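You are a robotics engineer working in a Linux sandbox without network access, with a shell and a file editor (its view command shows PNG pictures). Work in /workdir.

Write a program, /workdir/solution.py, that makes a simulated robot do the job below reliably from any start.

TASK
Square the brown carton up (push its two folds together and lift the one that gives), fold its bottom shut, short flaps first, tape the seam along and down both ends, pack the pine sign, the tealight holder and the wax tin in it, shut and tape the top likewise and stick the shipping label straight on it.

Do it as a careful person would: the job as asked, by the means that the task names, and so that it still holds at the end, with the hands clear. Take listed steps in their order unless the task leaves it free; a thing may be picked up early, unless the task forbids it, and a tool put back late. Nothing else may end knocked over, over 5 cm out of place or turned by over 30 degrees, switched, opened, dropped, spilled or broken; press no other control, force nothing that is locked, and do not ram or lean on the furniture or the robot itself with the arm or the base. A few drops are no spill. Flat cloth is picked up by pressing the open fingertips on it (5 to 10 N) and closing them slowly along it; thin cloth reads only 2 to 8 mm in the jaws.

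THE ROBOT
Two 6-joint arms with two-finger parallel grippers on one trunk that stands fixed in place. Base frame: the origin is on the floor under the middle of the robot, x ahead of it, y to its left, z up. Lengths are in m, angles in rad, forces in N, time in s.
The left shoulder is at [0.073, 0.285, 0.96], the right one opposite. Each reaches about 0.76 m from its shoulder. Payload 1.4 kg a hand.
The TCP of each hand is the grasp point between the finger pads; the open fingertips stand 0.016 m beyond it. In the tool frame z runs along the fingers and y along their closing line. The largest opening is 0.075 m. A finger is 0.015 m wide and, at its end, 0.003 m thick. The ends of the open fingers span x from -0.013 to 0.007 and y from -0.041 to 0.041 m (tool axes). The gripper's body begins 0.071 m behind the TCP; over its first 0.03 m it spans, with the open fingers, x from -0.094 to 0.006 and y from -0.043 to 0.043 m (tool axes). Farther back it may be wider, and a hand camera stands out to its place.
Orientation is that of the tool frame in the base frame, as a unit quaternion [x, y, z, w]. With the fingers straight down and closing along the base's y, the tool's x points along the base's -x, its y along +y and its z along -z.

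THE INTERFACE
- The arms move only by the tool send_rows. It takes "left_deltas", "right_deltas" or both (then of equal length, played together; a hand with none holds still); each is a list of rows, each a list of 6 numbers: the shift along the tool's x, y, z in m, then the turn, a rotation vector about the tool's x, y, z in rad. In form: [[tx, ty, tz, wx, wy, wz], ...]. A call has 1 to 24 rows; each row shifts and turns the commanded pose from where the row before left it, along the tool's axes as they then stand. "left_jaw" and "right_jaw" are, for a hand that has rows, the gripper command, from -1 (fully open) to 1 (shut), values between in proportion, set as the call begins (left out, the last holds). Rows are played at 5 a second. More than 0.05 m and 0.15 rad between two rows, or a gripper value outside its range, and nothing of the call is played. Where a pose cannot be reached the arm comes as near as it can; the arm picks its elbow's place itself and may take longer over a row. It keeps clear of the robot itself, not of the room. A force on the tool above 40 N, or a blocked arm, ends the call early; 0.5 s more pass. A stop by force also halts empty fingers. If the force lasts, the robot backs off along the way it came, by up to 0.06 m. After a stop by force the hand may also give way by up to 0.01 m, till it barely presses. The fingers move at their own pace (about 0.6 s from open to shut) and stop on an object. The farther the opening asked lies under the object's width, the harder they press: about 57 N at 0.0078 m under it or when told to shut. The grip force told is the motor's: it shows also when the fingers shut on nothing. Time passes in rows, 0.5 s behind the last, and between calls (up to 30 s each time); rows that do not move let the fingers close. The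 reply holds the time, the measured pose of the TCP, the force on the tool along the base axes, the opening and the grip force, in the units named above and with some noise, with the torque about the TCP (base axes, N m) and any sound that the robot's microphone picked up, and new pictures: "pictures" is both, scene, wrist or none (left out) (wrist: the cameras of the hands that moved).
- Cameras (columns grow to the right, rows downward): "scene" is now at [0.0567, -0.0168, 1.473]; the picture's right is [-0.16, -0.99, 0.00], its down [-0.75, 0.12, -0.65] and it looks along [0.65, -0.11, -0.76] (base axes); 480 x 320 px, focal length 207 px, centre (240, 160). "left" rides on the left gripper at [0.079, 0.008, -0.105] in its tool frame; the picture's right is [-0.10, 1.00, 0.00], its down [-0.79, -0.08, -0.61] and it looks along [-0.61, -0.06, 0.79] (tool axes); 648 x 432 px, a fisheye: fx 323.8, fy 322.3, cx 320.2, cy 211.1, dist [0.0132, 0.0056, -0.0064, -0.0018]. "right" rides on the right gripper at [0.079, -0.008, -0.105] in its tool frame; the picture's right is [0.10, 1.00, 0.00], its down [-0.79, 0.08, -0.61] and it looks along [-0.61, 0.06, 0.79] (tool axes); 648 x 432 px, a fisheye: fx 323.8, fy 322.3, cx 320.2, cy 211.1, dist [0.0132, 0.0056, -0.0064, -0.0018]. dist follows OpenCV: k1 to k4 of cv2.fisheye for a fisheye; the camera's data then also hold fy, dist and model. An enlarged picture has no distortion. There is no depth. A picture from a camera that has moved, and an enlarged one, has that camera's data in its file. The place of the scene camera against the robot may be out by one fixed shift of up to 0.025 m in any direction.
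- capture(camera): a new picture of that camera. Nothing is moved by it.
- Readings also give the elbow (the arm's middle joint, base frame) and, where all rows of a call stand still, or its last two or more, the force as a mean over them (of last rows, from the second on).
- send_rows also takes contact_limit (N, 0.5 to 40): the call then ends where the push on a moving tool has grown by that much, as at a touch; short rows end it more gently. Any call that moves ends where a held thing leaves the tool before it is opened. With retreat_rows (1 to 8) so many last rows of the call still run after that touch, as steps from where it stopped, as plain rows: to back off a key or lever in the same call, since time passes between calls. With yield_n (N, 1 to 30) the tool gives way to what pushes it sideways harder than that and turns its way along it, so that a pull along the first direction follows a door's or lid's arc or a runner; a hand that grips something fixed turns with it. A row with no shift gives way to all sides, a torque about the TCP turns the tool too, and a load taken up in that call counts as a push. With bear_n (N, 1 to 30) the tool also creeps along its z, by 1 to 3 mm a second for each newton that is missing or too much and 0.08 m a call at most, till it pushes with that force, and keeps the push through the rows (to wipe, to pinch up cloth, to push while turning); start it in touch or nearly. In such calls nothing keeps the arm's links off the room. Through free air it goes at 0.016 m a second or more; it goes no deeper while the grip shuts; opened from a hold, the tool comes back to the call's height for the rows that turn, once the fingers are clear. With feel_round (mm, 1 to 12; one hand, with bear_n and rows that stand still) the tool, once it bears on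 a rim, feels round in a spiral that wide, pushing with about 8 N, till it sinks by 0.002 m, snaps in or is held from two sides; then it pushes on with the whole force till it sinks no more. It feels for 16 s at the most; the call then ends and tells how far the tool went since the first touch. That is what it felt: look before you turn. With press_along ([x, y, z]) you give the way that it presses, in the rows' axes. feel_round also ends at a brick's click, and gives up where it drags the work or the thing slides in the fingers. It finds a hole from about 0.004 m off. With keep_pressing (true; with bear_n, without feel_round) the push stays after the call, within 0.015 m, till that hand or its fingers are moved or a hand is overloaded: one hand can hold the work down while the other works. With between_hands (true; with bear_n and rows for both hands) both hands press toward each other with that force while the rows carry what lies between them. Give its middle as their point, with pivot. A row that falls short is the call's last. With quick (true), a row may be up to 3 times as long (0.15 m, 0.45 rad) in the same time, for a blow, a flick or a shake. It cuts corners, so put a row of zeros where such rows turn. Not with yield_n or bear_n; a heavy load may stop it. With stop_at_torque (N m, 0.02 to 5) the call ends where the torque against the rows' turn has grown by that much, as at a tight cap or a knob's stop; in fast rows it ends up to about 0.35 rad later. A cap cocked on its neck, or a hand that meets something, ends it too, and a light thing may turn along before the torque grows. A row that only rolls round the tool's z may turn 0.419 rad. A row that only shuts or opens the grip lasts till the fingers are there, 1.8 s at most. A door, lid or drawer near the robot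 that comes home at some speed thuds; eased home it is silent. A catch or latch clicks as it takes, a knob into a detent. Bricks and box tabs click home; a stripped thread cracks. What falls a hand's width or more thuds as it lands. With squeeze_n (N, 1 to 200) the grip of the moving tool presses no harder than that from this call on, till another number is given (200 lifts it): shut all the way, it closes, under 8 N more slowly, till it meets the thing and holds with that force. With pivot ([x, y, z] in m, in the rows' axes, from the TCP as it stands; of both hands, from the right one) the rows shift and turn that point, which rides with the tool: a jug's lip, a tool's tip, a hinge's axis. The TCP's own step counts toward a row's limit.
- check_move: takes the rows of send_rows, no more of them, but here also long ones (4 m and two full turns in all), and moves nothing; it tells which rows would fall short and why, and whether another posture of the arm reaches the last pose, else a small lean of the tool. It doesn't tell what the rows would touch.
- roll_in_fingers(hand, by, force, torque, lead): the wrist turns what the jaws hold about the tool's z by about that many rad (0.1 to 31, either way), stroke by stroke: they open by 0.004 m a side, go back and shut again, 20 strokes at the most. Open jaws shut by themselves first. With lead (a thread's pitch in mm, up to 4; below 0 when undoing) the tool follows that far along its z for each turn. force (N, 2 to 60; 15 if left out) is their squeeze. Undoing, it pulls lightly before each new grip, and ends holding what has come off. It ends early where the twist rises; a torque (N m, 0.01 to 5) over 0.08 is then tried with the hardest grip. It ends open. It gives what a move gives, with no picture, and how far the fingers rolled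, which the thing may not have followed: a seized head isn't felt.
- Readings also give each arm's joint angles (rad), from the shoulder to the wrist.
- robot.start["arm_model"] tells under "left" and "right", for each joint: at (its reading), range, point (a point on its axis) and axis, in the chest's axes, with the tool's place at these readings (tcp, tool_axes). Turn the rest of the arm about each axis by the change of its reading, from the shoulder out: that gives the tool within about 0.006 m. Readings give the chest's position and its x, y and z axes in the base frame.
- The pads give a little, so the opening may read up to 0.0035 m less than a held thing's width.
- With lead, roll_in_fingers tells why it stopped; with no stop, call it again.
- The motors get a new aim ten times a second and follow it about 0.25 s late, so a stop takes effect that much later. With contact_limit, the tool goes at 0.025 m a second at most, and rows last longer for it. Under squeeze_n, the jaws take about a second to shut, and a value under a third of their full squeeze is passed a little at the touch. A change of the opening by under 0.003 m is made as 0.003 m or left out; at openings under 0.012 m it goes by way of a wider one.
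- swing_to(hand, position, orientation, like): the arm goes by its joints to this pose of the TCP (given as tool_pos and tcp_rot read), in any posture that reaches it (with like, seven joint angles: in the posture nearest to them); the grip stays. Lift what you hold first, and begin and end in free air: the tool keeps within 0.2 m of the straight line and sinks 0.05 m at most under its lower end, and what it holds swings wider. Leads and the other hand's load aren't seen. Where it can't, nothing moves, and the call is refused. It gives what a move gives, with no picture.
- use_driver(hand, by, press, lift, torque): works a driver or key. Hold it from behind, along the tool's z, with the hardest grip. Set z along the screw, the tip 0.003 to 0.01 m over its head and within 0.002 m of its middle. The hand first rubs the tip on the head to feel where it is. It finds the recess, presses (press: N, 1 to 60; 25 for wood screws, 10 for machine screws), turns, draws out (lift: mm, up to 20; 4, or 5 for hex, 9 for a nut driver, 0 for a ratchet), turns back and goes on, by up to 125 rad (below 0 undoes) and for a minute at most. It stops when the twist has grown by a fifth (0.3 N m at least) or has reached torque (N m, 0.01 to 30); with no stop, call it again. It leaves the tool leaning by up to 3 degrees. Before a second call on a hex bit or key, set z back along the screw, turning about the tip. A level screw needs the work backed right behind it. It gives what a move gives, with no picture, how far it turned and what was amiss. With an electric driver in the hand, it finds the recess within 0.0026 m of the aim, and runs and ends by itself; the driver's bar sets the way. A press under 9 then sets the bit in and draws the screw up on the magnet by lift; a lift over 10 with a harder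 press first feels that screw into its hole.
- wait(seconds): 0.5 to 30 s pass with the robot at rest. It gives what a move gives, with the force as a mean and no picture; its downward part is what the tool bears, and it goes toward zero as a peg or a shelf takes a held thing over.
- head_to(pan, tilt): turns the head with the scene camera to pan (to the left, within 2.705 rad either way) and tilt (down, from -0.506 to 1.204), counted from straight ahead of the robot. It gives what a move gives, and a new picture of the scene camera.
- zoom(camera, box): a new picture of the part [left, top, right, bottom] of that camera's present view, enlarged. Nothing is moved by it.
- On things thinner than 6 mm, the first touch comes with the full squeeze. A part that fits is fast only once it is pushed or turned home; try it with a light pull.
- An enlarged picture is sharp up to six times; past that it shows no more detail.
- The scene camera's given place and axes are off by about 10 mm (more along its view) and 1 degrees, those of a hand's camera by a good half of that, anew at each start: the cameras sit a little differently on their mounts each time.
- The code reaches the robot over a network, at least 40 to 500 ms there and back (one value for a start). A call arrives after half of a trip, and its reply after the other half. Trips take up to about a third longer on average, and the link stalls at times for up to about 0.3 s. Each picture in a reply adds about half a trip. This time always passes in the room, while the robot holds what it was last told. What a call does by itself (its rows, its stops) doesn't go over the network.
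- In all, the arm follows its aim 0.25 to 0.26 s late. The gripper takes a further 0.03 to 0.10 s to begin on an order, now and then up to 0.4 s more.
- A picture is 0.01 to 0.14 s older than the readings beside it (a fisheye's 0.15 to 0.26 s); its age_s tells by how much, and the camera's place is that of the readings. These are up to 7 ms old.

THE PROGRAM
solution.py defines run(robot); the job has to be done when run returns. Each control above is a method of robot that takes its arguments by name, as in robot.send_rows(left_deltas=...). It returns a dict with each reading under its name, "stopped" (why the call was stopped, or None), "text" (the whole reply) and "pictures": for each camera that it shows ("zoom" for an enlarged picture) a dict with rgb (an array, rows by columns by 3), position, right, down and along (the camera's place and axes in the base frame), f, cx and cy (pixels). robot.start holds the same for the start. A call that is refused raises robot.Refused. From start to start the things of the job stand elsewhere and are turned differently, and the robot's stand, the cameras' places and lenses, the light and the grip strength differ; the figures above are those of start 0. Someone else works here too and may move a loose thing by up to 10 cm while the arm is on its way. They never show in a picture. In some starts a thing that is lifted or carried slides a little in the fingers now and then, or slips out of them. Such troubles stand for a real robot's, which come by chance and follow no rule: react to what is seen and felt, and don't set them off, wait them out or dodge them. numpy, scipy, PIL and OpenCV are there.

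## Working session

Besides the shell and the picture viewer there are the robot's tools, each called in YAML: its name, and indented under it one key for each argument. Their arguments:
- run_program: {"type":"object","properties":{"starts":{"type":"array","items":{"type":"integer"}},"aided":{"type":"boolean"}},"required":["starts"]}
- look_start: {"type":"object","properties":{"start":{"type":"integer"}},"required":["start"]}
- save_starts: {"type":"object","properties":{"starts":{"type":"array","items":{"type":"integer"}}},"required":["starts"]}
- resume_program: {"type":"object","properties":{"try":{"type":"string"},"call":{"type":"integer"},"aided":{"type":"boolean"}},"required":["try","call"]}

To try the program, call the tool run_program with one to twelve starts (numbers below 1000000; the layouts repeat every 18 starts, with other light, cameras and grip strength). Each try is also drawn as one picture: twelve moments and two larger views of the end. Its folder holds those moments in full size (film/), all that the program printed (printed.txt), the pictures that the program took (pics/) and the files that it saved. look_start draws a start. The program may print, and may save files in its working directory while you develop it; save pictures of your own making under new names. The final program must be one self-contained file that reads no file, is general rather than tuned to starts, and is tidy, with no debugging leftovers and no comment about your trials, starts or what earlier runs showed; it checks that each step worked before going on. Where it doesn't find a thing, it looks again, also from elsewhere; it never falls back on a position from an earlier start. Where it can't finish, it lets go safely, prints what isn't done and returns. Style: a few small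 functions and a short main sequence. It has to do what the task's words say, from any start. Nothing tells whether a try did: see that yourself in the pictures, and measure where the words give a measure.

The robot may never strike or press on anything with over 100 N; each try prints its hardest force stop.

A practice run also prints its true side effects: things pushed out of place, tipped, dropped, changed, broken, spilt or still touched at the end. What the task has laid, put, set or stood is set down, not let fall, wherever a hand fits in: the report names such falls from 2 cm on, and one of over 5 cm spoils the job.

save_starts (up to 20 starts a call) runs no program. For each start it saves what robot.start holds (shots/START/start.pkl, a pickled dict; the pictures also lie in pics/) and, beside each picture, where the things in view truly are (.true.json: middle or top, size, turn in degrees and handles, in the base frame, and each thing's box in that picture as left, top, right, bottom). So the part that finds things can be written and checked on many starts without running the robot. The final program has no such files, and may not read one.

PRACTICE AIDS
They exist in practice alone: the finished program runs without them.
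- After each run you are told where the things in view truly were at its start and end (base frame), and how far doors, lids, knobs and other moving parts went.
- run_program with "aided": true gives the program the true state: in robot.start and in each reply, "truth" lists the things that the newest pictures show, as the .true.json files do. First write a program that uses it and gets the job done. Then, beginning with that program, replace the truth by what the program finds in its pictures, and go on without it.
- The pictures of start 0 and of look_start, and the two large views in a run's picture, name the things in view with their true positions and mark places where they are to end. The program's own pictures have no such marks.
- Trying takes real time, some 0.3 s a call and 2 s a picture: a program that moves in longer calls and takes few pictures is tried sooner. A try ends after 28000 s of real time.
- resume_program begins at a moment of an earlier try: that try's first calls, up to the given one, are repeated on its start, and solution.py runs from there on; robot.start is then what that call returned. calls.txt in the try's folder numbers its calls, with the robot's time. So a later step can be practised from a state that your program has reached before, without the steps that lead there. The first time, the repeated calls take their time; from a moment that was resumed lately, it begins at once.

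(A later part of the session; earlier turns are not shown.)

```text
truly, at the start (base frame, m): pine sign middle [0.345, -0.432, 0.764], turned 2.0 degrees; brown carton inside top [0.26, -0.012, 0.818], turned -92.0 degrees; tealight holder middle [0.395, -0.552, 0.775], turned -4.0 degrees; wax tin middle [0.297, -0.551, 0.769], turned 0.0 degrees; shipping label middle [0.42, 0.341, 0.83], turned -89.0 degrees; brown carton left wall middle [0.306, 0.016, 0.748], turned to 2.0 degrees (shut 90.0, open 0.0); brown carton left bottom flap middle [0.221, 0.019, 0.748], turned to 0.0 degrees (shut 90.0, open 0.0); brown carton front bottom flap middle [0.216, -0.011, 0.742], turned to 0.0 degrees (shut 90.0, open 0.0); brown carton left top flap middle [0.391, 0.013, 0.748], turned to 0.0 degrees (shut 90.0, open 0.0); brown carton back wall middle [0.299, -0.164, 0.751], turned to 178.0 degrees (shut 90.0, open 0.0); brown carton front top flap middle [0.394, -0.017, 0.742], turned to 0.0 degrees (shut 90.0, open 0.0); brown carton right bottom flap middle [0.213, -0.191, 0.744], turned to -0.0 degrees (shut 90.0, open 0.0); brown carton back top flap middle [0.388, -0.167, 0.751], turned to 0.0 degrees (shut 90.0, open 0.0); brown carton back bottom flap middle [0.211, -0.16, 0.751], turned to 0.0 degrees (shut 90.0, open 0.0); red tape gun middle [0.351, 0.2, 0.784], turned 1.0 degrees; red work board middle [0.345, -0.502, 0.747], turned 0.0 degrees
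truly, at the end (base frame, m): brown carton middle [0.414, -0.081, 0.792], turned -90.0 degrees; pine sign middle [0.38, -0.087, 0.757], turned 89.0 degrees; brown carton inside top [0.337, -0.081, 0.748], turned -90.0 degrees; tealight holder middle [0.312, -0.082, 0.764], turned -90.0 degrees; wax tin middle [0.369, -0.085, 0.78], turned -116.0 degrees; shipping label middle [0.42, 0.342, 0.83], turned -89.0 degrees; red work board middle [0.345, -0.502, 0.747], turned 0.0 degrees; red tape gun middle [0.268, 0.339, 0.784], turned -87.0 degrees; brown carton right top flap middle [0.337, -0.202, 0.874], turned to -26.4 degrees (shut 90.0, open 0.0); label feeder middle [0.446, 0.342, 0.792], turned -89.0 degrees; black work board middle [0.356, 0.268, 0.747], turned -89.0 degrees; brown carton right wall middle [0.337, -0.185, 0.793], turned to 91.8 degrees (shut 90.0, open 0.0); brown carton back top flap middle [0.261, -0.076, 0.882], turned to 1.1 degrees (shut 90.0, open 0.0); brown carton right bottom flap middle [0.338, -0.147, 0.746], turned to 89.9 degrees (shut 90.0, open 0.0)
truly, parts that move: brown carton left wall turns from 90 (shut) to 0 (open) degrees: 2 at the start, 2 to 135 on the way, 91.8 at the end; brown carton left bottom flap turns from 90 (shut) to 0 (open) degrees: 0 at the start, -44.3 to 172 on the way, 89.9 at the end; brown carton front bottom flap turns from 90 (shut) to 0 (open) degrees: 0 at the start, 0 to 90.6 on the way, 90.2 at the end; brown carton left top flap turns from 90 (shut) to 0 (open) degrees: 0 at the start, -69.6 to 0.4 on the way, -26.5 at the end; brown carton back wall turns from 90 (shut) to 0 (open) degrees: 178 at the start, 45 to 178 on the way, 88.2 at the end; brown carton front top flap turns from 90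 (shut) to 0 (open) degrees: 0 at the start, -2 to 5.9 on the way, -1.4 at the end; brown carton right bottom flap turns from 90 (shut) to 0 (open) degrees: -0 at the start, -44.3 to 172 on the way, 89.9 at the end; brown carton back top flap turns from 90 (shut) to 0 (open) degrees: 0 at the start, -0.4 to 2 on the way, 1.1 at the end
DONE to step 8 #411
pine: D8 #438 D6 #466 packed (36 -6 17) tilt 0
teal: D8 #529 D11 #556 packed (-25 -1 24) tilt 0
wax : D14 #610 D15 #636 packed (36 -7 40) tilt 0

start 412: the program ran to its end; ended at 1519 s after 837 calls; force stops 0; side effects: order tin was dropped, not set down; wax tin was let fall 8 cm into its place; picture: runs/250_start412/film.png
truly, at the start (base frame, m): pine sign middle [0.4, -0.382, 0.764], turned 99.0 degrees; brown carton inside top [0.244, 0.075, 0.818], turned -77.0 degrees; tealight holder middle [0.513, -0.317, 0.775], turned 93.0 degrees; wax tin middle [0.525, -0.414, 0.769], turned 97.0 degrees; shipping label middle [0.441, 0.447, 0.83], turned -85.0 degrees; brown carton left wall middle [0.28, 0.115, 0.748], turned to 2.0 degrees (shut 90.0, open 0.0); brown carton back wall middle [0.322, -0.06, 0.751], turned to 178.0 degrees (shut 90.0, open 0.0); brown carton left top flap middle [0.363, 0.134, 0.748], turned to 0.0 degrees (shut 90.0, open 0.0); brown carton back bottom flap middle [0.235, -0.081, 0.751], turned to 0.0 degrees (shut 90.0, open 0.0); brown carton front top flap middle [0.373, 0.106, 0.742], turned to 0.0 degrees (shut 90.0, open 0.0); brown carton left bottom flap middle [0.197, 0.095, 0.748], turned to 0.0 degrees (shut 90.0, open 0.0); brown carton back top flap middle [0.408, -0.04, 0.751], turned to 0.0 degrees (shut 90.0, open 0.0); brown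 carton front bottom flap middle [0.201, 0.065, 0.742], turned to 0.0 degrees (shut 90.0, open 0.0); carton leaflet middle [0.578, -0.021, 0.873], turned -90.0 degrees; red tape gun middle [0.382, 0.302, 0.784], turned 5.0 degrees; red work board middle [0.469, -0.373, 0.747], turned 97.0 degrees
truly, at the end (base frame, m): brown carton middle [0.403, 0.035, 0.793], turned -89.0 degrees; pine sign middle [0.355, 0.029, 0.757], turned -86.0 degrees; tealight holder middle [0.294, 0.031, 0.77], turned -178.0 degrees; wax tin middle [0.42, -0.08, 0.768], turned 90.0 degrees; shipping label middle [0.441, 0.447, 0.83], turned -85.0 degrees; red tape gun middle [0.263, 0.452, 0.784], turned -60.0 degrees; black work board middle [0.382, 0.37, 0.747], turned -85.0 degrees; label feeder middle [0.467, 0.449, 0.792], turned -85.0 degrees; red work board middle [0.469, -0.373, 0.747], turned 97.0 degrees; brown carton left top flap middle [0.324, 0.155, 0.873], turned to -26.7 degrees (shut 90.0, open 0.0); brown carton left wall middle [0.325, 0.138, 0.793], turned to 88.0 degrees (shut 90.0, open 0.0)
truly, parts that move: brown carton left wall turns from 90 (shut) to 0 (open) degrees: 2 at the start, 2 to 135 on the way, 88 at the end; brown carton back wall turns from 90 (shut) to 0 (open) degrees: 178 at the start, 45 to 178 on the way, 92 at the end; brown carton left top flap turns from 90 (shut) to 0 (open) degrees: 0 at the start, -69.4 to 1.2 on the way, -26.7 at the end; brown carton back bottom flap turns from 90 (shut) to 0 (open) degrees: 0 at the start, -6.3 to 90.5 on the way, 89.8 at the end; brown carton front top flap turns from 90 (shut) to 0 (open) degrees: 0 at the start, -2.1 to 5.5 on the way, -0.4 at the end; brown carton left bottom flap turns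 from 90 (shut) to 0 (open) degrees: 0 at the start, -44.1 to 172 on the way, 89.7 at the end; brown carton back top flap turns from 90 (shut) to 0 (open) degrees: 0 at the start, 0 to 1.3 on the way, 1 at the end; brown carton front bottom flap turns from 90 (shut) to 0 (open) degrees: 0 at the start, 0 to 90.5 on the way, 90 at the end
DONE to step 8 #407
pine: D5 #433 D11 #460 packed (31 0 17) tilt 0
teal: D12 #510 D7 #575 packed (-30 6 30) tilt 90
wax : D14 #646 [the wax tin is not found] #709 [the wax tin is not found] #774 [the wax tin is not found] FAILED

start 413: the program ran to its end; ended at 1142 s after 688 calls; force stops 0; side effects: none; picture: runs/250_start413/film.png
truly, at the start (base frame, m): brown carton middle [0.341, 0.015, 0.742], turned -79.0 degrees; pine sign middle [0.493, -0.445, 0.764], turned -91.0 degrees; brown carton inside top [0.297, 0.006, 0.818], turned -79.0 degrees; tealight holder middle [0.371, -0.49, 0.775], turned -97.0 degrees; wax tin middle [0.376, -0.392, 0.769], turned -93.0 degrees; shipping label middle [0.464, 0.365, 0.83], turned -91.0 degrees; label feeder middle [0.49, 0.364, 0.792], turned -91.0 degrees; black work board middle [0.398, 0.294, 0.747], turned -91.0 degrees; red tape gun middle [0.39, 0.226, 0.784], turned -1.0 degrees; brown carton back bottom flap middle [0.283, -0.149, 0.751], turned to 0.0 degrees (shut 90.0, open 0.0); brown carton back wall middle [0.37, -0.132, 0.751], turned to 178.0 degrees (shut 90.0, open 0.0); red work board middle [0.424, -0.442, 0.747], turned -93.0 degrees; brown carton back top flap middle [0.457, -0.115, 0.751], turned to 0.0 degrees (shut 90.0, open 0.0); brown carton front bottom flap middle [0.254, -0.002, 0.742], turned to 0.0 degrees (shut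 90.0, open 0.0); brown carton left bottom flap middle [0.252, 0.028, 0.748], turned to 0.0 degrees (shut 90.0, open 0.0); brown carton left wall middle [0.335, 0.045, 0.748], turned to 2.0 degrees (shut 90.0, open 0.0)
truly, at the end (base frame, m): brown carton middle [0.461, -0.082, 0.792], turned -91.0 degrees; pine sign middle [0.418, -0.083, 0.757], turned 87.0 degrees; tealight holder middle [0.353, -0.079, 0.763], turned -6.0 degrees; wax tin middle [0.42, -0.082, 0.78], turned 94.0 degrees; shipping label middle [0.464, 0.365, 0.83], turned -91.0 degrees; red tape gun middle [0.295, 0.378, 0.784], turned -70.0 degrees; red work board middle [0.424, -0.442, 0.747], turned -93.0 degrees; brown carton right top flap middle [0.383, -0.203, 0.873], turned to -26.2 degrees (shut 90.0, open 0.0); black work board middle [0.398, 0.294, 0.747], turned -91.0 degrees; label feeder middle [0.49, 0.364, 0.792], turned -91.0 degrees; brown carton right wall middle [0.383, -0.186, 0.792], turned to 91.9 degrees (shut 90.0, open 0.0); brown carton back top flap middle [0.309, -0.076, 0.881], turned to 1.0 degrees (shut 90.0, open 0.0)
truly, parts that move: brown carton back bottom flap turns from 90 (shut) to 0 (open) degrees: 0 at the start, -11.7 to 90.5 on the way, 90 at the end; brown carton back wall turns from 90 (shut) to 0 (open) degrees: 178 at the start, 45 to 178 on the way, 88.1 at the end; brown carton back top flap turns from 90 (shut) to 0 (open) degrees: 0 at the start, -0.1 to 2.3 on the way, 1 at the end; brown carton front bottom flap turns from 90 (shut) to 0 (open) degrees: 0 at the start, 0 to 90.5 on the way, 90.1 at the end; brown carton left bottom flap turns from 90 (shut) to 0 (open) degrees: 0 at the start, -44.4 to 172 on the way, 89.8 at the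 end; brown carton left wall turns from 90 (shut) to 0 (open) degrees: 2 at the start, 2 to 135 on the way, 91.9 at the end; brown carton left top flap turns from 90 (shut) to 0 (open) degrees: 0 at the start, -69.7 to 0.1 on the way, -26.3 at the end; brown carton front top flap turns from 90 (shut) to 0 (open) degrees: 0 at the start, -2.5 to 5.6 on the way, -1.3 at the end
DONE to step 8 #396
pine: D5 #422 D4 #448 packed (35 -6 17) tilt 0
teal: D5 #499 D5 #525 packed (-27 -3 24) tilt 0
wax : D5 #574 D16 #611 packed (37 -6 40) tilt 180

start 415: the program ran to its end; ended at 1371 s after 751 calls; force stops 0; side effects: order holder was dropped, not set down; tealight holder was let fall 15 cm into its place; picture: runs/250_start415/film.png
truly, at the start (base frame, m): pine sign middle [0.591, -0.479, 0.764], turned -143.0 degrees; brown carton inside top [0.385, 0.045, 0.818], turned -90.0 degrees; tealight holder middle [0.481, -0.409, 0.775], turned -149.0 degrees; wax tin middle [0.562, -0.354, 0.769], turned -145.0 degrees; shipping label middle [0.505, 0.407, 0.83], turned -90.0 degrees; brown carton left bottom flap middle [0.345, 0.075, 0.748], turned to 0.0 degrees (shut 90.0, open 0.0); brown carton front bottom flap middle [0.341, 0.045, 0.742], turned to 0.0 degrees (shut 90.0, open 0.0); brown carton back bottom flap middle [0.341, -0.105, 0.751], turned to 0.0 degrees (shut 90.0, open 0.0); brown carton left wall middle [0.43, 0.075, 0.748], turned to 2.0 degrees (shut 90.0, open 0.0); brown carton back wall middle [0.43, -0.105, 0.751], turned to 178.0 degrees (shut 90.0, open 0.0); red tape gun middle [0.434, 0.267, 0.784], turned 0.0 degrees; brown carton left top flap middle [0.515, 0.075, 0.748], turned to 0.0 degrees (shut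 90.0, open 0.0); brown carton back top flap middle [0.519, -0.105, 0.751], turned to 0.0 degrees (shut 90.0, open 0.0); brown carton front top flap middle [0.519, 0.045, 0.742], turned to 0.0 degrees (shut 90.0, open 0.0); black work board middle [0.44, 0.335, 0.747], turned -90.0 degrees; red work board middle [0.551, -0.422, 0.747], turned -145.0 degrees
truly, at the end (base frame, m): brown carton middle [0.466, -0.071, 0.792], turned -91.0 degrees; pine sign middle [0.422, -0.096, 0.757], turned 91.0 degrees; brown carton inside top [0.389, -0.07, 0.748], turned -91.0 degrees; tealight holder middle [0.551, -0.036, 0.76], turned -64.0 degrees; wax tin middle [0.419, -0.072, 0.78], turned 74.0 degrees; shipping label middle [0.505, 0.407, 0.83], turned -90.0 degrees; red tape gun middle [0.32, 0.455, 0.784], turned -58.0 degrees; brown carton right top flap middle [0.389, -0.197, 0.873], turned to -27.0 degrees (shut 90.0, open 0.0); black work board middle [0.44, 0.335, 0.747], turned -90.0 degrees; label feeder middle [0.531, 0.407, 0.792], turned -90.0 degrees; brown carton right wall middle [0.388, -0.18, 0.793], turned to 87.9 degrees (shut 90.0, open 0.0); red work board middle [0.551, -0.422, 0.747], turned -145.0 degrees; brown carton back top flap middle [0.313, -0.075, 0.882], turned to 1.1 degrees (shut 90.0, open 0.0)
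truly, parts that move: brown carton left bottom flap turns from 90 (shut) to 0 (open) degrees: 0 at the start, -43.9 to 172 on the way, 89.9 at the end; brown carton front bottom flap turns from 90 (shut) to 0 (open) degrees: 0 at the start, 0 to 90.5 on the way, 90.2 at the end; brown carton back bottom flap turns from 90 (shut) to 0 (open) degrees: 0 at the start, -10.2 to 90.6 on the way, 89.8 at the end; brown carton left wall turns from 90 (shut) to 0 (open) degrees: 2 at the start, 2 to 135 on the way, 87.9 at the end; brown carton back wall turns from 90 (shut) to 0 (open) degrees: 178 at the start, 45 to 178 on the way, 92.1 at the end; brown carton left top flap turns from 90 (shut) to 0 (open) degrees: 0 at the start, -69 to 0 on the way, -26.5 at the end; brown carton back top flap turns from 90 (shut) to 0 (open) degrees: 0 at the start, 0 to 3 on the way, 1.1 at the end; brown carton front top flap turns from 90 (shut) to 0 (open) degrees: 0 at the start, -1.6 to 5.6 on the way, 0.7 at the end
DONE to step 8 #381
pine: D16 #407 D4 #433 packed (33 -22 17) tilt 0
teal: D12 #484 [the tealight holder is not found] #545 [the tealight holder is not found] #604 [the tealight holder is not found] FAILED
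wax : D12 #701 D8 #726 packed (31 5 40) tilt 0

start 416: the program ran to its end; ended at 1328 s after 649 calls; force stops 0; side effects: none; picture: runs/250_start416/film.png
truly, at the start (base frame, m): pine sign middle [0.388, -0.5, 0.764], turned 94.0 degrees; brown carton inside top [0.382, -0.127, 0.818], turned -82.0 degrees; tealight holder middle [0.507, -0.446, 0.775], turned 88.0 degrees; wax tin middle [0.509, -0.544, 0.769], turned 92.0 degrees; shipping label middle [0.559, 0.344, 0.83], turned -91.0 degrees; brown carton left bottom flap middle [0.338, -0.103, 0.748], turned to 0.0 degrees (shut 90.0, open 0.0); brown carton front bottom flap middle [0.338, -0.133, 0.742], turned to 0.0 degrees (shut 90.0, open 0.0); brown carton left wall middle [0.422, -0.091, 0.748], turned to 2.0 degrees (shut 90.0, open 0.0); brown carton left top flap middle [0.506, -0.079, 0.748], turned to 0.0 degrees (shut 90.0, open 0.0); red work board middle [0.458, -0.498, 0.747], turned 92.0 degrees; brown carton back bottom flap middle [0.359, -0.282, 0.751], turned to 0.0 degrees (shut 90.0, open 0.0); brown carton right bottom flap middle [0.367, -0.311, 0.744], turned to -0.0 degrees (shut 90.0, open 0.0); red tape gun middle [0.485, 0.205, 0.784], turned -1.0 degrees; brown carton back wall middle [0.447, -0.269, 0.751], turned to 178.0 degrees (shut 90.0, open 0.0); brown carton back top flap middle [0.535, -0.257, 0.751], turned to 0.0 degrees (shut 90.0, open 0.0); black work board middle [0.493, 0.273, 0.747], turned -91.0 degrees
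truly, at the end (base frame, m): brown carton middle [0.463, -0.084, 0.792], turned -90.0 degrees; pine sign middle [0.423, -0.063, 0.757], turned -94.0 degrees; tealight holder middle [0.353, -0.078, 0.763], turned -95.0 degrees; wax tin middle [0.419, -0.086, 0.78], turned -87.0 degrees; shipping label middle [0.559, 0.344, 0.83], turned -91.0 degrees; red tape gun middle [0.397, 0.394, 0.784], turned -75.0 degrees; red work board middle [0.458, -0.498, 0.747], turned 92.0 degrees; brown carton right top flap middle [0.385, -0.205, 0.873], turned to -26.7 degrees (shut 90.0, open 0.0); brown carton right wall middle [0.385, -0.188, 0.792], turned to 92.2 degrees (shut 90.0, open 0.0); black work board middle [0.493, 0.273, 0.747], turned -91.0 degrees; label feeder middle [0.585, 0.344, 0.792], turned -91.0 degrees; brown carton back top flap middle [0.31, -0.077, 0.881], turned to 1.0 degrees (shut 90.0, open 0.0)
truly, parts that move: brown carton left bottom flap turns from 90 (shut) to 0 (open) degrees: 0 at the start, -44.4 to 172 on the way, 89.8 at the end; brown carton front bottom flap turns from 90 (shut) to 0 (open) degrees: 0 at the start, 0 to 90.5 on the way, 90.1 at the end; brown carton left wall turns from 90 (shut) to 0 (open) degrees: 2 at the start, 2 to 135 on the way, 92.2 at the end; brown carton left top flap turns from 90 (shut) to 0 (open) degrees: 0 at the start, -69.3 to 0 on the way, -26.6 at the end; brown carton back bottom flap turns from 90 (shut) to 0 (open) degrees: 0 at the start, -13.7 to 90.5 on the way, 90 at the end; brown carton right bottom flap turns from 90 (shut) to 0 (open) degrees: -0 at the start, -43.9 to 172 on the way, 89.8 at the end; brown carton back wall turns from 90 (shut) to 0 (open) degrees: 178 at the start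, 45 to 178 on the way, 87.8 at the end; brown carton back top flap turns from 90 (shut) to 0 (open) degrees: 0 at the start, -0.9 to 2.5 on the way, 1 at the end
DONE to step 8 #373
pine: D8 #401 D4 #430 packed (35 12 17) tilt 0
teal: D11 #484 D8 #512 packed (-29 -4 23) tilt 0
wax : D6 #599 D6 #624 packed (35 -12 40) tilt 0

start 419: the program ran to its end; ended at 1522 s after 698 calls; force stops 0; side effects: none; picture: runs/250_start419/film.png
truly, at the start (base frame, m): pine sign middle [0.377, -0.387, 0.764], turned 84.0 degrees; brown carton inside top [0.402, 0.066, 0.818], turned -104.0 degrees; tealight holder middle [0.502, -0.354, 0.775], turned 78.0 degrees; wax tin middle [0.489, -0.451, 0.769], turned 82.0 degrees; shipping label middle [0.571, 0.445, 0.83], turned -85.0 degrees; brown carton front bottom flap middle [0.359, 0.077, 0.742], turned to 0.0 degrees (shut 90.0, open 0.0); brown carton left bottom flap middle [0.369, 0.105, 0.748], turned to 0.0 degrees (shut 90.0, open 0.0); brown carton right bottom flap middle [0.32, -0.099, 0.744], turned to -0.0 degrees (shut 90.0, open 0.0); brown carton right wall middle [0.403, -0.119, 0.744], turned to 2.0 degrees (shut 90.0, open 0.0); brown carton back bottom flap middle [0.323, -0.069, 0.751], turned to 0.0 degrees (shut 90.0, open 0.0); brown carton back wall middle [0.41, -0.09, 0.751], turned to 178.0 degrees (shut 90.0, open 0.0); brown carton back top flap middle [0.496, -0.111, 0.751], turned to 0.0 degrees (shut 90.0, open 0.0); brown carton left wall middle [0.452, 0.085, 0.748], turned to 2.0 degrees (shut 90.0, open 0.0); red work board middle [0.446, -0.396, 0.747], turned 82.0 degrees; brown carton left top flap middle [0.535, 0.065, 0.748], turned to 0.0 degrees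 (shut 90.0, open 0.0); brown carton front top flap middle [0.531, 0.035, 0.742], turned to 0.0 degrees (shut 90.0, open 0.0)
truly, at the end (base frame, m): brown carton middle [0.457, -0.075, 0.792], turned -90.0 degrees; pine sign middle [0.414, -0.079, 0.757], turned -91.0 degrees; tealight holder middle [0.344, -0.078, 0.764], turned -91.0 degrees; wax tin middle [0.413, -0.078, 0.78], turned -45.0 degrees; red tape gun middle [0.392, 0.454, 0.784], turned -69.0 degrees; red work board middle [0.446, -0.396, 0.747], turned 82.0 degrees; brown carton right top flap middle [0.38, -0.198, 0.873], turned to -27.3 degrees (shut 90.0, open 0.0); brown carton right wall middle [0.38, -0.18, 0.792], turned to 90.4 degrees (shut 90.0, open 0.0); black work board middle [0.512, 0.368, 0.747], turned -85.0 degrees; brown carton back top flap middle [0.304, -0.072, 0.881], turned to 1.1 degrees (shut 90.0, open 0.0)
truly, parts that move: brown carton front bottom flap turns from 90 (shut) to 0 (open) degrees: 0 at the start, 0 to 90.8 on the way, 90.3 at the end; brown carton left bottom flap turns from 90 (shut) to 0 (open) degrees: 0 at the start, -44.7 to 172 on the way, 90 at the end; brown carton right bottom flap turns from 90 (shut) to 0 (open) degrees: -0 at the start, -44.7 to 172 on the way, 90 at the end; brown carton right wall turns from 90 (shut) to 0 (open) degrees: 2 at the start, 2 to 135 on the way, 90.4 at the end; brown carton back bottom flap turns from 90 (shut) to 0 (open) degrees: 0 at the start, -5.5 to 90.9 on the way, 90.1 at the end; brown carton back wall turns from 90 (shut) to 0 (open) degrees: 178 at the start, 45 to 178 on the way, 89.6 at the end; brown carton back top flap turns from 90 (shut) to 0 (open) degrees: 0 at the start, -2.1 to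 1.3 on the way, 1.1 at the end; brown carton left wall turns from 90 (shut) to 0 (open) degrees: 2 at the start, 2 to 135 on the way, 90.4 at the end
DONE to step 8 #405
pine: D4 #430 D8 #457 packed (33 -4 17) tilt 0
teal: [the arm was stopped: stopped in ro] #543 D4 #568 D8 #595 packed (-30 -3 24) tilt 0
wax : D12 #647 D11 #672 packed (33 -3 40) tilt 180

start 421: the program ran to its end; ended at 1357 s after 713 calls; force stops 1, the hardest at 40 N; side effects: none; picture: runs/250_start421/film.png
truly, at the start (base frame, m): pine sign middle [0.495, -0.566, 0.764], turned 175.0 degrees; brown carton inside top [0.409, -0.025, 0.818], turned -86.0 degrees; tealight holder middle [0.461, -0.44, 0.775], turned 169.0 degrees; wax tin middle [0.558, -0.453, 0.769], turned 173.0 degrees; shipping label middle [0.563, 0.333, 0.83], turned -93.0 degrees; brown carton left bottom flap middle [0.367, 0.003, 0.748], turned to 0.0 degrees (shut 90.0, open 0.0); brown carton front bottom flap middle [0.365, -0.028, 0.742], turned to 0.0 degrees (shut 90.0, open 0.0); brown carton left wall middle [0.452, 0.008, 0.748], turned to 2.0 degrees (shut 90.0, open 0.0); red tape gun middle [0.484, 0.197, 0.784], turned -3.0 degrees; brown carton back bottom flap middle [0.375, -0.177, 0.751], turned to 0.0 degrees (shut 90.0, open 0.0); brown carton left top flap middle [0.537, 0.014, 0.748], turned to 0.0 degrees (shut 90.0, open 0.0); black work board middle [0.494, 0.264, 0.747], turned -93.0 degrees; brown carton right bottom flap middle [0.381, -0.207, 0.744], turned to -0.0 degrees (shut 90.0, open 0.0); brown carton back wall middle [0.464, -0.171, 0.751], turned to 178.0 degrees (shut 90.0, open 0.0); red work board middle [0.504, -0.496, 0.747], turned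 173.0 degrees; brown carton back top flap middle [0.553, -0.166, 0.751], turned to 0.0 degrees (shut 90.0, open 0.0)
truly, at the end (base frame, m): brown carton middle [0.481, -0.076, 0.792], turned -91.0 degrees; pine sign middle [0.431, -0.081, 0.757], turned -89.0 degrees; brown carton inside top [0.404, -0.075, 0.748], turned -91.0 degrees; tealight holder middle [0.367, -0.08, 0.764], turned 90.0 degrees; wax tin middle [0.436, -0.077, 0.78], turned 64.0 degrees; red tape gun middle [0.383, 0.393, 0.784], turned -74.0 degrees; brown carton right top flap middle [0.404, -0.203, 0.873], turned to -27.0 degrees (shut 90.0, open 0.0); red work board middle [0.504, -0.496, 0.747], turned 173.0 degrees; brown carton right wall middle [0.403, -0.185, 0.792], turned to 87.4 degrees (shut 90.0, open 0.0); black work board middle [0.494, 0.264, 0.747], turned -93.0 degrees; brown carton back top flap middle [0.328, -0.081, 0.881], turned to 1.1 degrees (shut 90.0, open 0.0)
truly, parts that move: brown carton left bottom flap turns from 90 (shut) to 0 (open) degrees: 0 at the start, -43.8 to 171.8 on the way, 89.7 at the end; brown carton front bottom flap turns from 90 (shut) to 0 (open) degrees: 0 at the start, 0 to 90.4 on the way, 90 at the end; brown carton left wall turns from 90 (shut) to 0 (open) degrees: 2 at the start, 2 to 135 on the way, 87.4 at the end; brown carton back bottom flap turns from 90 (shut) to 0 (open) degrees: 0 at the start, -10.1 to 90.5 on the way, 90 at the end; brown carton left top flap turns from 90 (shut) to 0 (open) degrees: 0 at the start, -68.7 to 0.8 on the way, -26.3 at the end; brown carton right bottom flap turns from 90 (shut) to 0 (open) degrees: -0 at the start, -44.2 to 172 on the way, 89.7 at the end; brown carton back wall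 turns from 90 (shut) to 0 (open) degrees: 178 at the start, 45 to 178 on the way, 92.6 at the end; brown carton back top flap turns from 90 (shut) to 0 (open) degrees: 0 at the start, -0.1 to 2 on the way, 1.1 at the end
DONE to step 8 #419
pine: D5 #445 D3 #470 packed (30 -3 17) tilt 0
teal: D11 #522 D8 #594 packed (-29 -2 30) tilt 90
wax : D8 #662 D8 #687 packed (33 2 40) tilt 0

start 424: the program ran to its end; ended at 1119 s after 592 calls; force stops 0; side effects: none; picture: runs/250_start424/film.png
truly, at the start (base frame, m): pine sign middle [0.325, -0.37, 0.764], turned 123.0 degrees; brown carton inside top [0.357, 0.189, 0.818], turned -96.0 degrees; tealight holder middle [0.402, -0.265, 0.775], turned 117.0 degrees; wax tin middle [0.452, -0.349, 0.769], turned 121.0 degrees; shipping label middle [0.493, 0.548, 0.83], turned -93.0 degrees; brown carton right bottom flap middle [0.298, 0.014, 0.744], turned to -0.0 degrees (shut 90.0, open 0.0); brown carton back bottom flap middle [0.297, 0.044, 0.751], turned to 0.0 degrees (shut 90.0, open 0.0); brown carton back wall middle [0.386, 0.035, 0.751], turned to 178.0 degrees (shut 90.0, open 0.0); brown carton left bottom flap middle [0.32, 0.223, 0.748], turned to 0.0 degrees (shut 90.0, open 0.0); brown carton front bottom flap middle [0.313, 0.194, 0.742], turned to 0.0 degrees (shut 90.0, open 0.0); brown carton back top flap middle [0.474, 0.026, 0.751], turned to 0.0 degrees (shut 90.0, open 0.0); brown carton left wall middle [0.405, 0.214, 0.748], turned to 2.0 degrees (shut 90.0, open 0.0); red work board middle [0.385, -0.334, 0.747], turned 121.0 degrees; brown carton left top flap middle [0.489, 0.205, 0.748], turned to 0.0 degrees (shut 90.0, open 0.0); brown carton front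 top flap middle [0.49, 0.175, 0.742], turned to 0.0 degrees (shut 90.0, open 0.0); red tape gun middle [0.415, 0.412, 0.784], turned -3.0 degrees
truly, at the end (base frame, m): brown carton middle [0.455, -0.041, 0.792], turned -90.0 degrees; pine sign middle [0.411, -0.047, 0.757], turned -92.0 degrees; tealight holder middle [0.333, -0.033, 0.769], turned 180.0 degrees; wax tin middle [0.407, -0.043, 0.78], turned -74.0 degrees; red tape gun middle [0.331, 0.496, 0.784], turned -59.0 degrees; black work board middle [0.425, 0.479, 0.747], turned -93.0 degrees; red work board middle [0.385, -0.334, 0.747], turned 121.0 degrees; brown carton right top flap middle [0.379, -0.164, 0.873], turned to -26.2 degrees (shut 90.0, open 0.0); brown carton right wall middle [0.379, -0.147, 0.792], turned to 90.7 degrees (shut 90.0, open 0.0)
truly, parts that move: brown carton right bottom flap turns from 90 (shut) to 0 (open) degrees: -0 at the start, -42.8 to 172 on the way, 90 at the end; brown carton back bottom flap turns from 90 (shut) to 0 (open) degrees: 0 at the start, -6.1 to 90.5 on the way, 90 at the end; brown carton back wall turns from 90 (shut) to 0 (open) degrees: 178 at the start, 45 to 178 on the way, 89.3 at the end; brown carton left bottom flap turns from 90 (shut) to 0 (open) degrees: 0 at the start, -44.2 to 172 on the way, 90 at the end; brown carton front bottom flap turns from 90 (shut) to 0 (open) degrees: 0 at the start, -1.5 to 90.7 on the way, 90.3 at the end; brown carton back top flap turns from 90 (shut) to 0 (open) degrees: 0 at the start, 0 to 2.8 on the way, 0.8 at the end; brown carton left wall turns from 90 (shut) to 0 (open) degrees: 2 at the start, 2 to 135 on the way, 90.7 at the end; brown carton left top flap turns from 90 (shut) to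 0 (open) degrees: 0 at the start, -69.6 to 0.6 on the way, -26.3 at the end
DONE to step 8 #357
pine: D5 #383 D9 #410 packed (26 -6 17) tilt 0
teal: D8 #461 D5 #489 packed (-31 7 30) tilt 90
wax : D8 #542 D8 #567 packed (28 -2 40) tilt 0

start 425: the program ran to its end; ended at 1276 s after 754 calls; force stops 0; side effects: none; picture: runs/250_start425/film.png
truly, at the start (base frame, m): pine sign middle [0.487, -0.344, 0.764], turned -94.0 degrees; brown carton inside top [0.356, 0.029, 0.818], turned -97.0 degrees; tealight holder middle [0.363, -0.38, 0.775], turned -100.0 degrees; wax tin middle [0.373, -0.283, 0.769], turned -96.0 degrees; shipping label middle [0.54, 0.426, 0.83], turned -86.0 degrees; brown carton back bottom flap middle [0.294, -0.114, 0.751], turned to 0.0 degrees (shut 90.0, open 0.0); brown carton left bottom flap middle [0.319, 0.064, 0.748], turned to 0.0 degrees (shut 90.0, open 0.0); brown carton back wall middle [0.382, -0.125, 0.751], turned to 178.0 degrees (shut 90.0, open 0.0); brown carton front bottom flap middle [0.312, 0.035, 0.742], turned to 0.0 degrees (shut 90.0, open 0.0); brown carton left wall middle [0.404, 0.054, 0.748], turned to 2.0 degrees (shut 90.0, open 0.0); brown carton back top flap middle [0.47, -0.135, 0.751], turned to 0.0 degrees (shut 90.0, open 0.0); brown carton left top flap middle [0.488, 0.044, 0.748], turned to 0.0 degrees (shut 90.0, open 0.0); brown carton front top flap middle [0.488, 0.014, 0.742], turned to 0.0 degrees (shut 90.0, open 0.0); red work board middle [0.418, -0.336, 0.747], turned -96.0 degrees; red tape gun middle [0.479, 0.282, 0.784], turned 4.0 degrees; black work board middle [0.481, 0.35, 0.747], turned -86.0 degrees
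truly, at the end (base frame, m): brown carton middle [0.455, -0.072, 0.792], turned -90.0 degrees; pine sign middle [0.414, -0.075, 0.757], turned 89.0 degrees; brown carton inside top [0.378, -0.072, 0.748], turned -90.0 degrees; tealight holder middle [0.346, -0.076, 0.764], turned -1.0 degrees; wax tin middle [0.412, -0.072, 0.78], turned 64.0 degrees; red tape gun middle [0.363, 0.435, 0.784], turned -69.0 degrees; red work board middle [0.418, -0.336, 0.747], turned -96.0 degrees; brown carton right top flap middle [0.38, -0.2, 0.873], turned to -27.2 degrees (shut 90.0, open 0.0); black work board middle [0.48, 0.352, 0.747], turned -87.0 degrees; brown carton right wall middle [0.379, -0.182, 0.793], turned to 87.5 degrees (shut 90.0, open 0.0); brown carton back top flap middle [0.303, -0.079, 0.882], turned to 1.0 degrees (shut 90.0, open 0.0); brown carton right bottom flap middle [0.377, -0.144, 0.746], turned to 89.8 degrees (shut 90.0, open 0.0)
truly, parts that move: brown carton back bottom flap turns from 90 (shut) to 0 (open) degrees: 0 at the start, -10.3 to 90.5 on the way, 89.7 at the end; brown carton left bottom flap turns from 90 (shut) to 0 (open) degrees: 0 at the start, -44.1 to 172 on the way, 89.8 at the end; brown carton back wall turns from 90 (shut) to 0 (open) degrees: 178 at the start, 45 to 178 on the way, 92.5 at the end; brown carton front bottom flap turns from 90 (shut) to 0 (open) degrees: 0 at the start, -1.5 to 90.4 on the way, 90.1 at the end; brown carton left wall turns from 90 (shut) to 0 (open) degrees: 2 at the start, 2 to 135 on the way, 87.5 at the end; brown carton back top flap turns from 90 (shut) to 0 (open) degrees: 0 at the start, 0 to 3.3 on the way, 1 at the end; brown carton left top flap turns from 90 (shut) to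 0 (open) degrees: 0 at the start, -69.4 to 1.9 on the way, -26.3 at the end; brown carton front top flap turns from 90 (shut) to 0 (open) degrees: 0 at the start, -4.6 to 6.2 on the way, -1.1 at the end
DONE to step 8 #438
pine: D8 #464 D6 #491 packed (32 1 17) tilt 0
teal: D8 #545 D4 #589 packed (-28 2 24) tilt 0
wax : D9 #660 D11 #727 packed (32 6 40) tilt 0
```

```bash
cd /workdir; for d in 250_start421 249_start403 247_start385; do echo == $d; grep -n -B3 "passed its limit" runs/$d/log.txt | grep -v "File\|~~\|raise\|import" | cut -c1-150 | head -14; grep -n "stop" runs/$d/calls.txt | head -8; done; sed -n '/STEP 2/,/STEP 4/p' runs/250_start409/log.txt | grep -v REACH | cut -c1-150 | head -90
```

```text
== 250_start421
== 249_start403
== 247_start385
118:<run_path>.Trouble: the arm was stopped: stopped in row 1 (right hand): the force on the tool passed its limit at 40 N (the readings are from afte
 252 #122 STEP 2 squaring the carton up
 252 #123 > lay_out
 271 #131 BOX 0 (0.396 0.026) y-3 a2
 271 #131 > push_folds
level [3, 6] 0.0057
 283 #137 span 2 9 308.2 42.1 (-2 29 -15) (4 -23 -13)
 288 #140 BOX 0 (0.398 0.052) y-3 a2
 288 #140 > lay_out
 303 #148 BOX 0 (0.399 0.027) y1 a2
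 303 #148 > push_folds
level [3, 4] 0.0057
 316 #154 span 2 9 350.4 1.4 (-5 6 -8) (2 -4 -3)
 318 #155 span 9 12 347.7 4.1 (-5 6 -8) (0 -4 2)
 320 #156 span 11 17 238.1 113.7 (-1 62 -30) (12 -58 -23)
 326 #159 BOX 0 (0.397 0.056) y1 a2
 326 #159 > lay_out
 339 #167 BOX 0 (0.408 0.020) y-5 a2
 339 #167 > push_folds
level [3, 7] 0.0057
 352 #173 span 2 9 312.5 40.0 (3 30 -15) (0 -18 -13)
 357 #176 BOX 0 (0.413 0.041) y-4 a2
 357 #176 > lay_out
 372 #184 BOX 0 (0.401 0.032) y2 a2
 372 #184 > push_folds
level [3, 5] 0.0057
 384 #190 span 2 9 350.0 1.6 (-5 8 -8) (-2 -2 -3)
 386 #191 span 9 12 347.5 4.1 (-5 9 -8) (-2 -2 4)
 388 #192 span 11 17 239.1 112.5 (-2 63 -30) (10 -57 -24)
 394 #195 BOX 0 (0.400 0.075) y-2 a2
 394 #195 > lay_out
 409 #203 BOX 0 (0.400 0.024) y-2 a2
 409 #203 > push_folds
level [3, 4] 0.006
 422 #209 span 2 9 351.2 1.4 (-1 5 -7) (5 -4 -3)
 424 #210 span 9 12 348.8 3.8 (-1 6 -8) (4 -4 2)
 426 #211 span 11 17 344.3 8.3 (-1 8 -9) (2 -5 1)
 428 #212 span 13 20 214.7 137.9 (6 76 -37) (9 -68 -30)
 434 #215 BOX 0 (0.402 0.057) y-2 a2
 434 #215 > lay_out
 447 #223 BOX 0 (0.402 0.026) y-1 a2
 447 #223 > push_folds
level [3, 7] 0.0057
 460 #229 span 2 9 309.2 34.5 (-5 31 -16) (3 -20 -15)
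 465 #232 BOX 0 (0.402 0.049) y-1 a2
 465 #232 > lay_out
 480 #240 BOX 0 (0.400 0.027) y-1 a2
 480 #240 > push_folds
level [3, 5] 0.0057
 492 #246 span 2 9 350.1 1.2 (-3 6 -8) (2 -4 -2)
 495 #247 span 9 12 347.4 3.8 (-3 7 -8) (2 -4 3)
 496 #248 span 11 17 344.6 6.7 (-3 9 -9) (1 -5 1)
 498 #249 span 13 20 218.2 133.1 (3 76 -38) (13 -64 -29)
 504 #252 BOX 0 (0.402 0.058) y-2 a2
 504 #252 > lay_out
 517 #260 BOX 0 (0.402 0.032) y1 a2
 517 #260 > push_folds
level [3, 6] 0.0057
 530 #266 span 2 9 307.7 42.5 (-4 29 -15) (3 -23 -14)
 535 #269 BOX 0 (0.402 0.056) y0 a2
 535 #269 > lay_out
 550 #277 BOX 0 (0.402 0.023) y-3 a2
 550 #277 > push_folds
level [3, 6] 0.0057
 563 #283 span 2 9 306.1 34.4 (-4 31 -16) (2 -23 -14)
Trouble squaring the carton up: the carton is not square
#285 T square_up: the carton is not square
 568 #286 > let_go
 579 #294 BOX 0 (0.402 0.044) y-3 a2 ?
 579 #296 > lay_out
 599 #304 BOX 0 (0.405 0.027) y-1 a2
 599 #304 > push_folds
level [3, 4] 0.0057
 612 #310 span 2 9 349.9 1.3 (-2 6 -8) (2 -4 -3)
 614 #311 span 9 12 347.3 3.9 (-2 7 -8) (1 -4 2)
 616 #312 span 11 17 344.2 7.0 (-2 8 -9) (0 -5 0)
 618 #313 span 13 20 214.6 136.6 (4 78 -37) (11 -66 -29)
 623 #316 BOX 0 (0.405 0.061) y-1 a2
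 623 #316 > lay_out
 637 #324 BOX 0 (0.397 0.023) y-0 a2
 637 #324 > push_folds
level [3, 7] 0.0057
 650 #330 span 2 9 353.2 0.9 (-5 6 -4) (4 -1 -4)
 652 #331 span 9 12 350.7 3.3 (-5 7 -4) (4 -1 4)
 654 #332 span 11 17 347.9 6.2 (-5 8 -5) (5 -2 3)
 655 #333 span 13 20 345.9 8.2 (-5 9 -5) (6 -3 3)
 658 #334 span 28 19 336.7 17.4 (-4 8 -4) (6 -7 -9)
 661 #335 span 45 13 314.5 39.6 (-4 6 -4) (5 -23 -23)
 661 #336 BOX 0 (0.402 0.022) y-1 a57
 669 #339 BOX 0 (0.409 -0.097) y-1 a83 TRUE 0 (0.404 -0.104) y-1 a87 OFF 0 4
 685 #343 BOX 0 (0.410 -0.114) y-1 a70
```

```bash
cd /workdir; sed -n 30,169p src/e_square.py
```

```text
def board_gaps(arms, box):
    corners = box.corners() * [1, 1, 0] + (TABLE + 0.007) * UP
    return [arms.things[name].gap(corners).min() for name in ('black board', 'red board', 'leaflet')]


def fold_room(arms, box):
    """How much room the flat carton has, and the hands on the table beside its folds."""
    folds = box.foot + np.outer([HALF_LENGTH, -0.255], box.along) + 0.007 * UP
    gaps = [2 * (arms.things[name].gap(folds).min() - need) for name, need in (('black board', 0.03), ('red board', 0.052))]
    hands = {hand: [Pose(fold + out * box.along - 0.012 * box.across, aimed(box, 0, lean))]
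             for hand, fold, out, lean in zip(SIDE, folds, (0.013, -0.023), (-22, 43))}
    return min(0.015, *gaps, *board_gaps(arms, box), arms.room(['carton'], **hands) + 0.01)


def lay_out(arms, eyes):
    """Drag the flat carton to the nearest place where both folds are free and in easy reach."""
    def hands(box, height=0.0, force=0.0):
        axes = {hand: aimed(box, np.interp(box.foot[0], [0.33, 0.45], [3, 18]), -15 * SIDE[hand]) for hand in SIDE}
        return {hand: Pose(box.foot + ahead * box.across + s * box.along + (0.008 + height) * UP, axes[hand], -force * UP)
                for hand, s in (('left', 0.05), ('right', -0.2))}

    def at(x, y):
        return box._replace(foot=on_table([x, y]), yaw=0)

    box = eyes.box
    goal = at(*best(lambda *place: fold_room(arms, at(*place)) - 0.02 * norm(at(*place).foot - eyes.site),
                    eyes.site[0] + np.arange(-0.01, 0.05, 0.01), np.arange(-0.1, 0.2, 0.004)))
    ahead = max(0, 0.335 - min(box.foot[0], goal.foot[0]))
    for _ in range(4):
        if abs(box.foot[0] - goal.foot[0]) < 0.03 and abs(box.yaw) < 9 and fold_room(arms, box) > fold_room(arms, goal) - 0.008:
            return
        box = approach(arms, eyes.carton_place, lambda box: hands(box, 0.035), opening=0)
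        arms.move(step=0.012, rest=1, **in_step(hands(box), hands(box, 0, 8), hands(goal, 0, 8)))
        for _ in range(2):
            for hand in SIDE:
                arms.trim(hand, AHEAD, LEFT)
            arms.move(rest=1, **hands(goal, 0, 8))
        arms.move(step=0.015, **in_step(hands(goal, 0, 2), hands(goal, 0.05)))
        box = eyes.carton(foot=goal.foot, yaw=0)


def push_folds(arms, eyes, slant):
    """Push the two folds together and lift the one that gives, till the carton leans the other way.
    Lying flat, it opens only when pushed just between its layers: one right finger rests on the table,
    and the hand's slant sets the edge of the other at that height."""
    def hands(box, skew, force=0.0, lean=22, out=0.0, height=0.0, press=0.0):
        box = box._replace(foot=box.foot - 0.012 * box.across)
        fixed, gives = box.foot + HALF_LENGTH * box.along + CARD * UP, box.fold(skew)
        way, ahead = unit(gives - fixed), np.interp(skew, [20, 70], [0, 12])
        return dict(left=Pose(fixed + out * box.along + (level['left'] + height) * UP, aimed(box, ahead, -lean),
                              force * way * [1, 1, 0.3] - press * UP, TIP - 0.003 * LEFT),
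                    right=Pose(gives - out * box.along + (level['right'] + height) * UP, aimed(box, ahead, slant),
                               -force * way - press * UP, TIP + 0.0065 * LEFT))

    def push(*stages, step=0.006, rest=2):
        arms.move(step=step, rest=rest, **in_step(*(hands(box, *stage) for stage in stages)))
        return arms.span()

    def release(skew, lean):
        arms.move(step=0.012, **in_step(*(hands(box, a, 0, lean) for a in np.linspace(skew, start, 5)), hands(box, start, 0, lean, 0.025, 0.05)))

    flat = eyes.box.skew < 15
    start, slant, level = (FLAT, slant, dict(left=0, right=0)) if flat else (eyes.box.skew, 10, dict(left=0, right=-0.02))
    box = approach(arms, eyes.carton_place, lambda box: hands(box, start, 0, 22, 0.013, 0.03), opening=dict(left=0, right=0.007))
    push((start, 0, 22, 0.013, -0.007), rest=1)
    level = {hand: min(0.005, level[hand] - 0.007 - arms.lag(hand)[2] * (flat or hand == 'left')) for hand in SIDE}  # DEV print('level', [round(-7 - 1000 * arms.lag(h)[2]) for h in SIDE], arms.gap('right'))
    span = push((start, 0, 22, 0.013), (start, 4, 22, 0.013, 0, 2.5 * flat), (start, 5, 22, -0.003, 0, 2.5 * flat), step=0.003)
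    for skew, force, least, most in FIRST_PUSHES if flat else ((start, 8, -1, 1), (max(45, start), 11, -1, 1)):
        closed = span - push((skew, force))  # DEV log(arms, 'span %d %d %.1f %.1f %s %s' % (skew, force, 1000 * (span - closed), 1000 * closed, fmt(1000 * arms.lag('left')), fmt(1000 * arms.lag('right'))))
        if not least < closed < most:
            push((skew, 6))
            return release(skew, 22)
    box = eyes.carton(skew=45)
    level['left'] += 0.006
    push((60, 8), (74, 6, 26), rest=0)
    box = box._replace(foot=box.foot + min(0, leaning_place(arms, box) - box.foot[1]) * box.along)
    push((76, 6, 27), step=0.01)
    box = eyes.carton(foot=box.foot + arms.lag('right') * [0, -1, 0], skew=76)
    if box.skew < 50:
        return arms.withdraw(*SIDE, by=0.06)
    level['left'] = arms.where('left')[2] - TABLE - CARD
    push((80, 5, 29), (90, 4, 35), (100, 4, 42), (110, 4, 50), (124, 4, 55), rest=15)
    start = 60
    release(124, 45)
    eyes.foresee(skew=75)


def at_fold(hand, box, style, out=0.0, height=0.0, force=0.0):
    """The shut fingers at the lying carton's lower fold; style: how far they point ahead and inward."""
    outward, axes = SIDE[hand] * box.along, aimed(box, style[0], -SIDE[hand] * style[1])
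    return Pose(box.foot + (HALF_LENGTH + CARD + out) * outward + (0.006 + height) * UP, axes, -force * outward)


def room_at_fold(arms, hand, box):
    return min(0.02, arms.room(['carton'], **{hand: [at_fold(hand, box, (10, 48), out, 0.015 + out / 2) for out in (0, 0.04, 0.08)]}))


def leaning_place(arms, box):
    """How far to the side the carton is leant over: where both hands have room beside it."""
    def merit(y):
        return sum(room_at_fold(arms, hand, box._replace(foot=on_table([box.foot[0], y]))) for hand in SIDE) - 0.02 * y

    return max(np.arange(-0.09, 0.06, 0.01), key=merit)


def press_over(arms, eyes):
    """Lean the carton over as far as its folds go, from where it springs back to square.
    The right fingers sit astride the upper fold and bear down on it, so that the carton does not slide."""
    def astride(box, skew, force=0.0, rest=90):
        slant, moment = np.interp(skew, [60, 139], [40, 20]), 0.55 * np.clip((skew - rest) / 48, 0, 1)
        push = (moment / 0.15 + force * cos(skew)) / sin(skew) * box.along - force * UP
        point = box.fold(skew) + (0.04 * sin(skew + slant) - CARD) / sin(skew) * box.along + CARD * UP
        return Pose(point, aimed(box, 8, slant), push if force else ZERO, TIP + 0.02 * LEFT)

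    def stop(box, *how):
        return at_fold('left', box, (10, 48), *how)

    box = approach(arms, eyes.carton_place, lambda box: dict(left=stop(box, 0.02, 0.02), right=astride(box, box.skew).back(0.055)), opening=dict(left=0, right=0.04))
    arms.move(step=0.007, rest=1, left=stop(box, 0.002), right=astride(box, box.skew).back(-0.002))
    arms.move(step=0.007, **in_step(*(dict(left=stop(box, 0, 0, 1), right=astride(box, skew, 6, box.skew)) for skew in np.linspace(box.skew, 105, 4))))
    arms.move(step=0.015, left=[stop(box, 0.05, 0.02), stop(box, 0.11, 0.05)])
    arms.move(step=0.007, rest=10, right=[astride(box, skew, 6, box.skew) for skew in (115, 127, 139)])
    arms.move(step=0.01, right=[astride(box, skew, 5) for skew in (125, 112, 104)] + [astride(box, 96), astride(box, 92).back(0.07)])
    eyes.foresee(skew=90)


def square_up(arms, eyes):
    for slant in np.roll(SLANTS, -eyes.retries):
        skew = eyes.carton().skew
        if abs(skew - 90) < 8:
            return
        if skew < 15:
            lay_out(arms, eyes)
        if skew < 55:
            push_folds(arms, eyes, slant)
        else:
            press_over(arms, eyes)
    raise Trouble('the carton is not square')
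```

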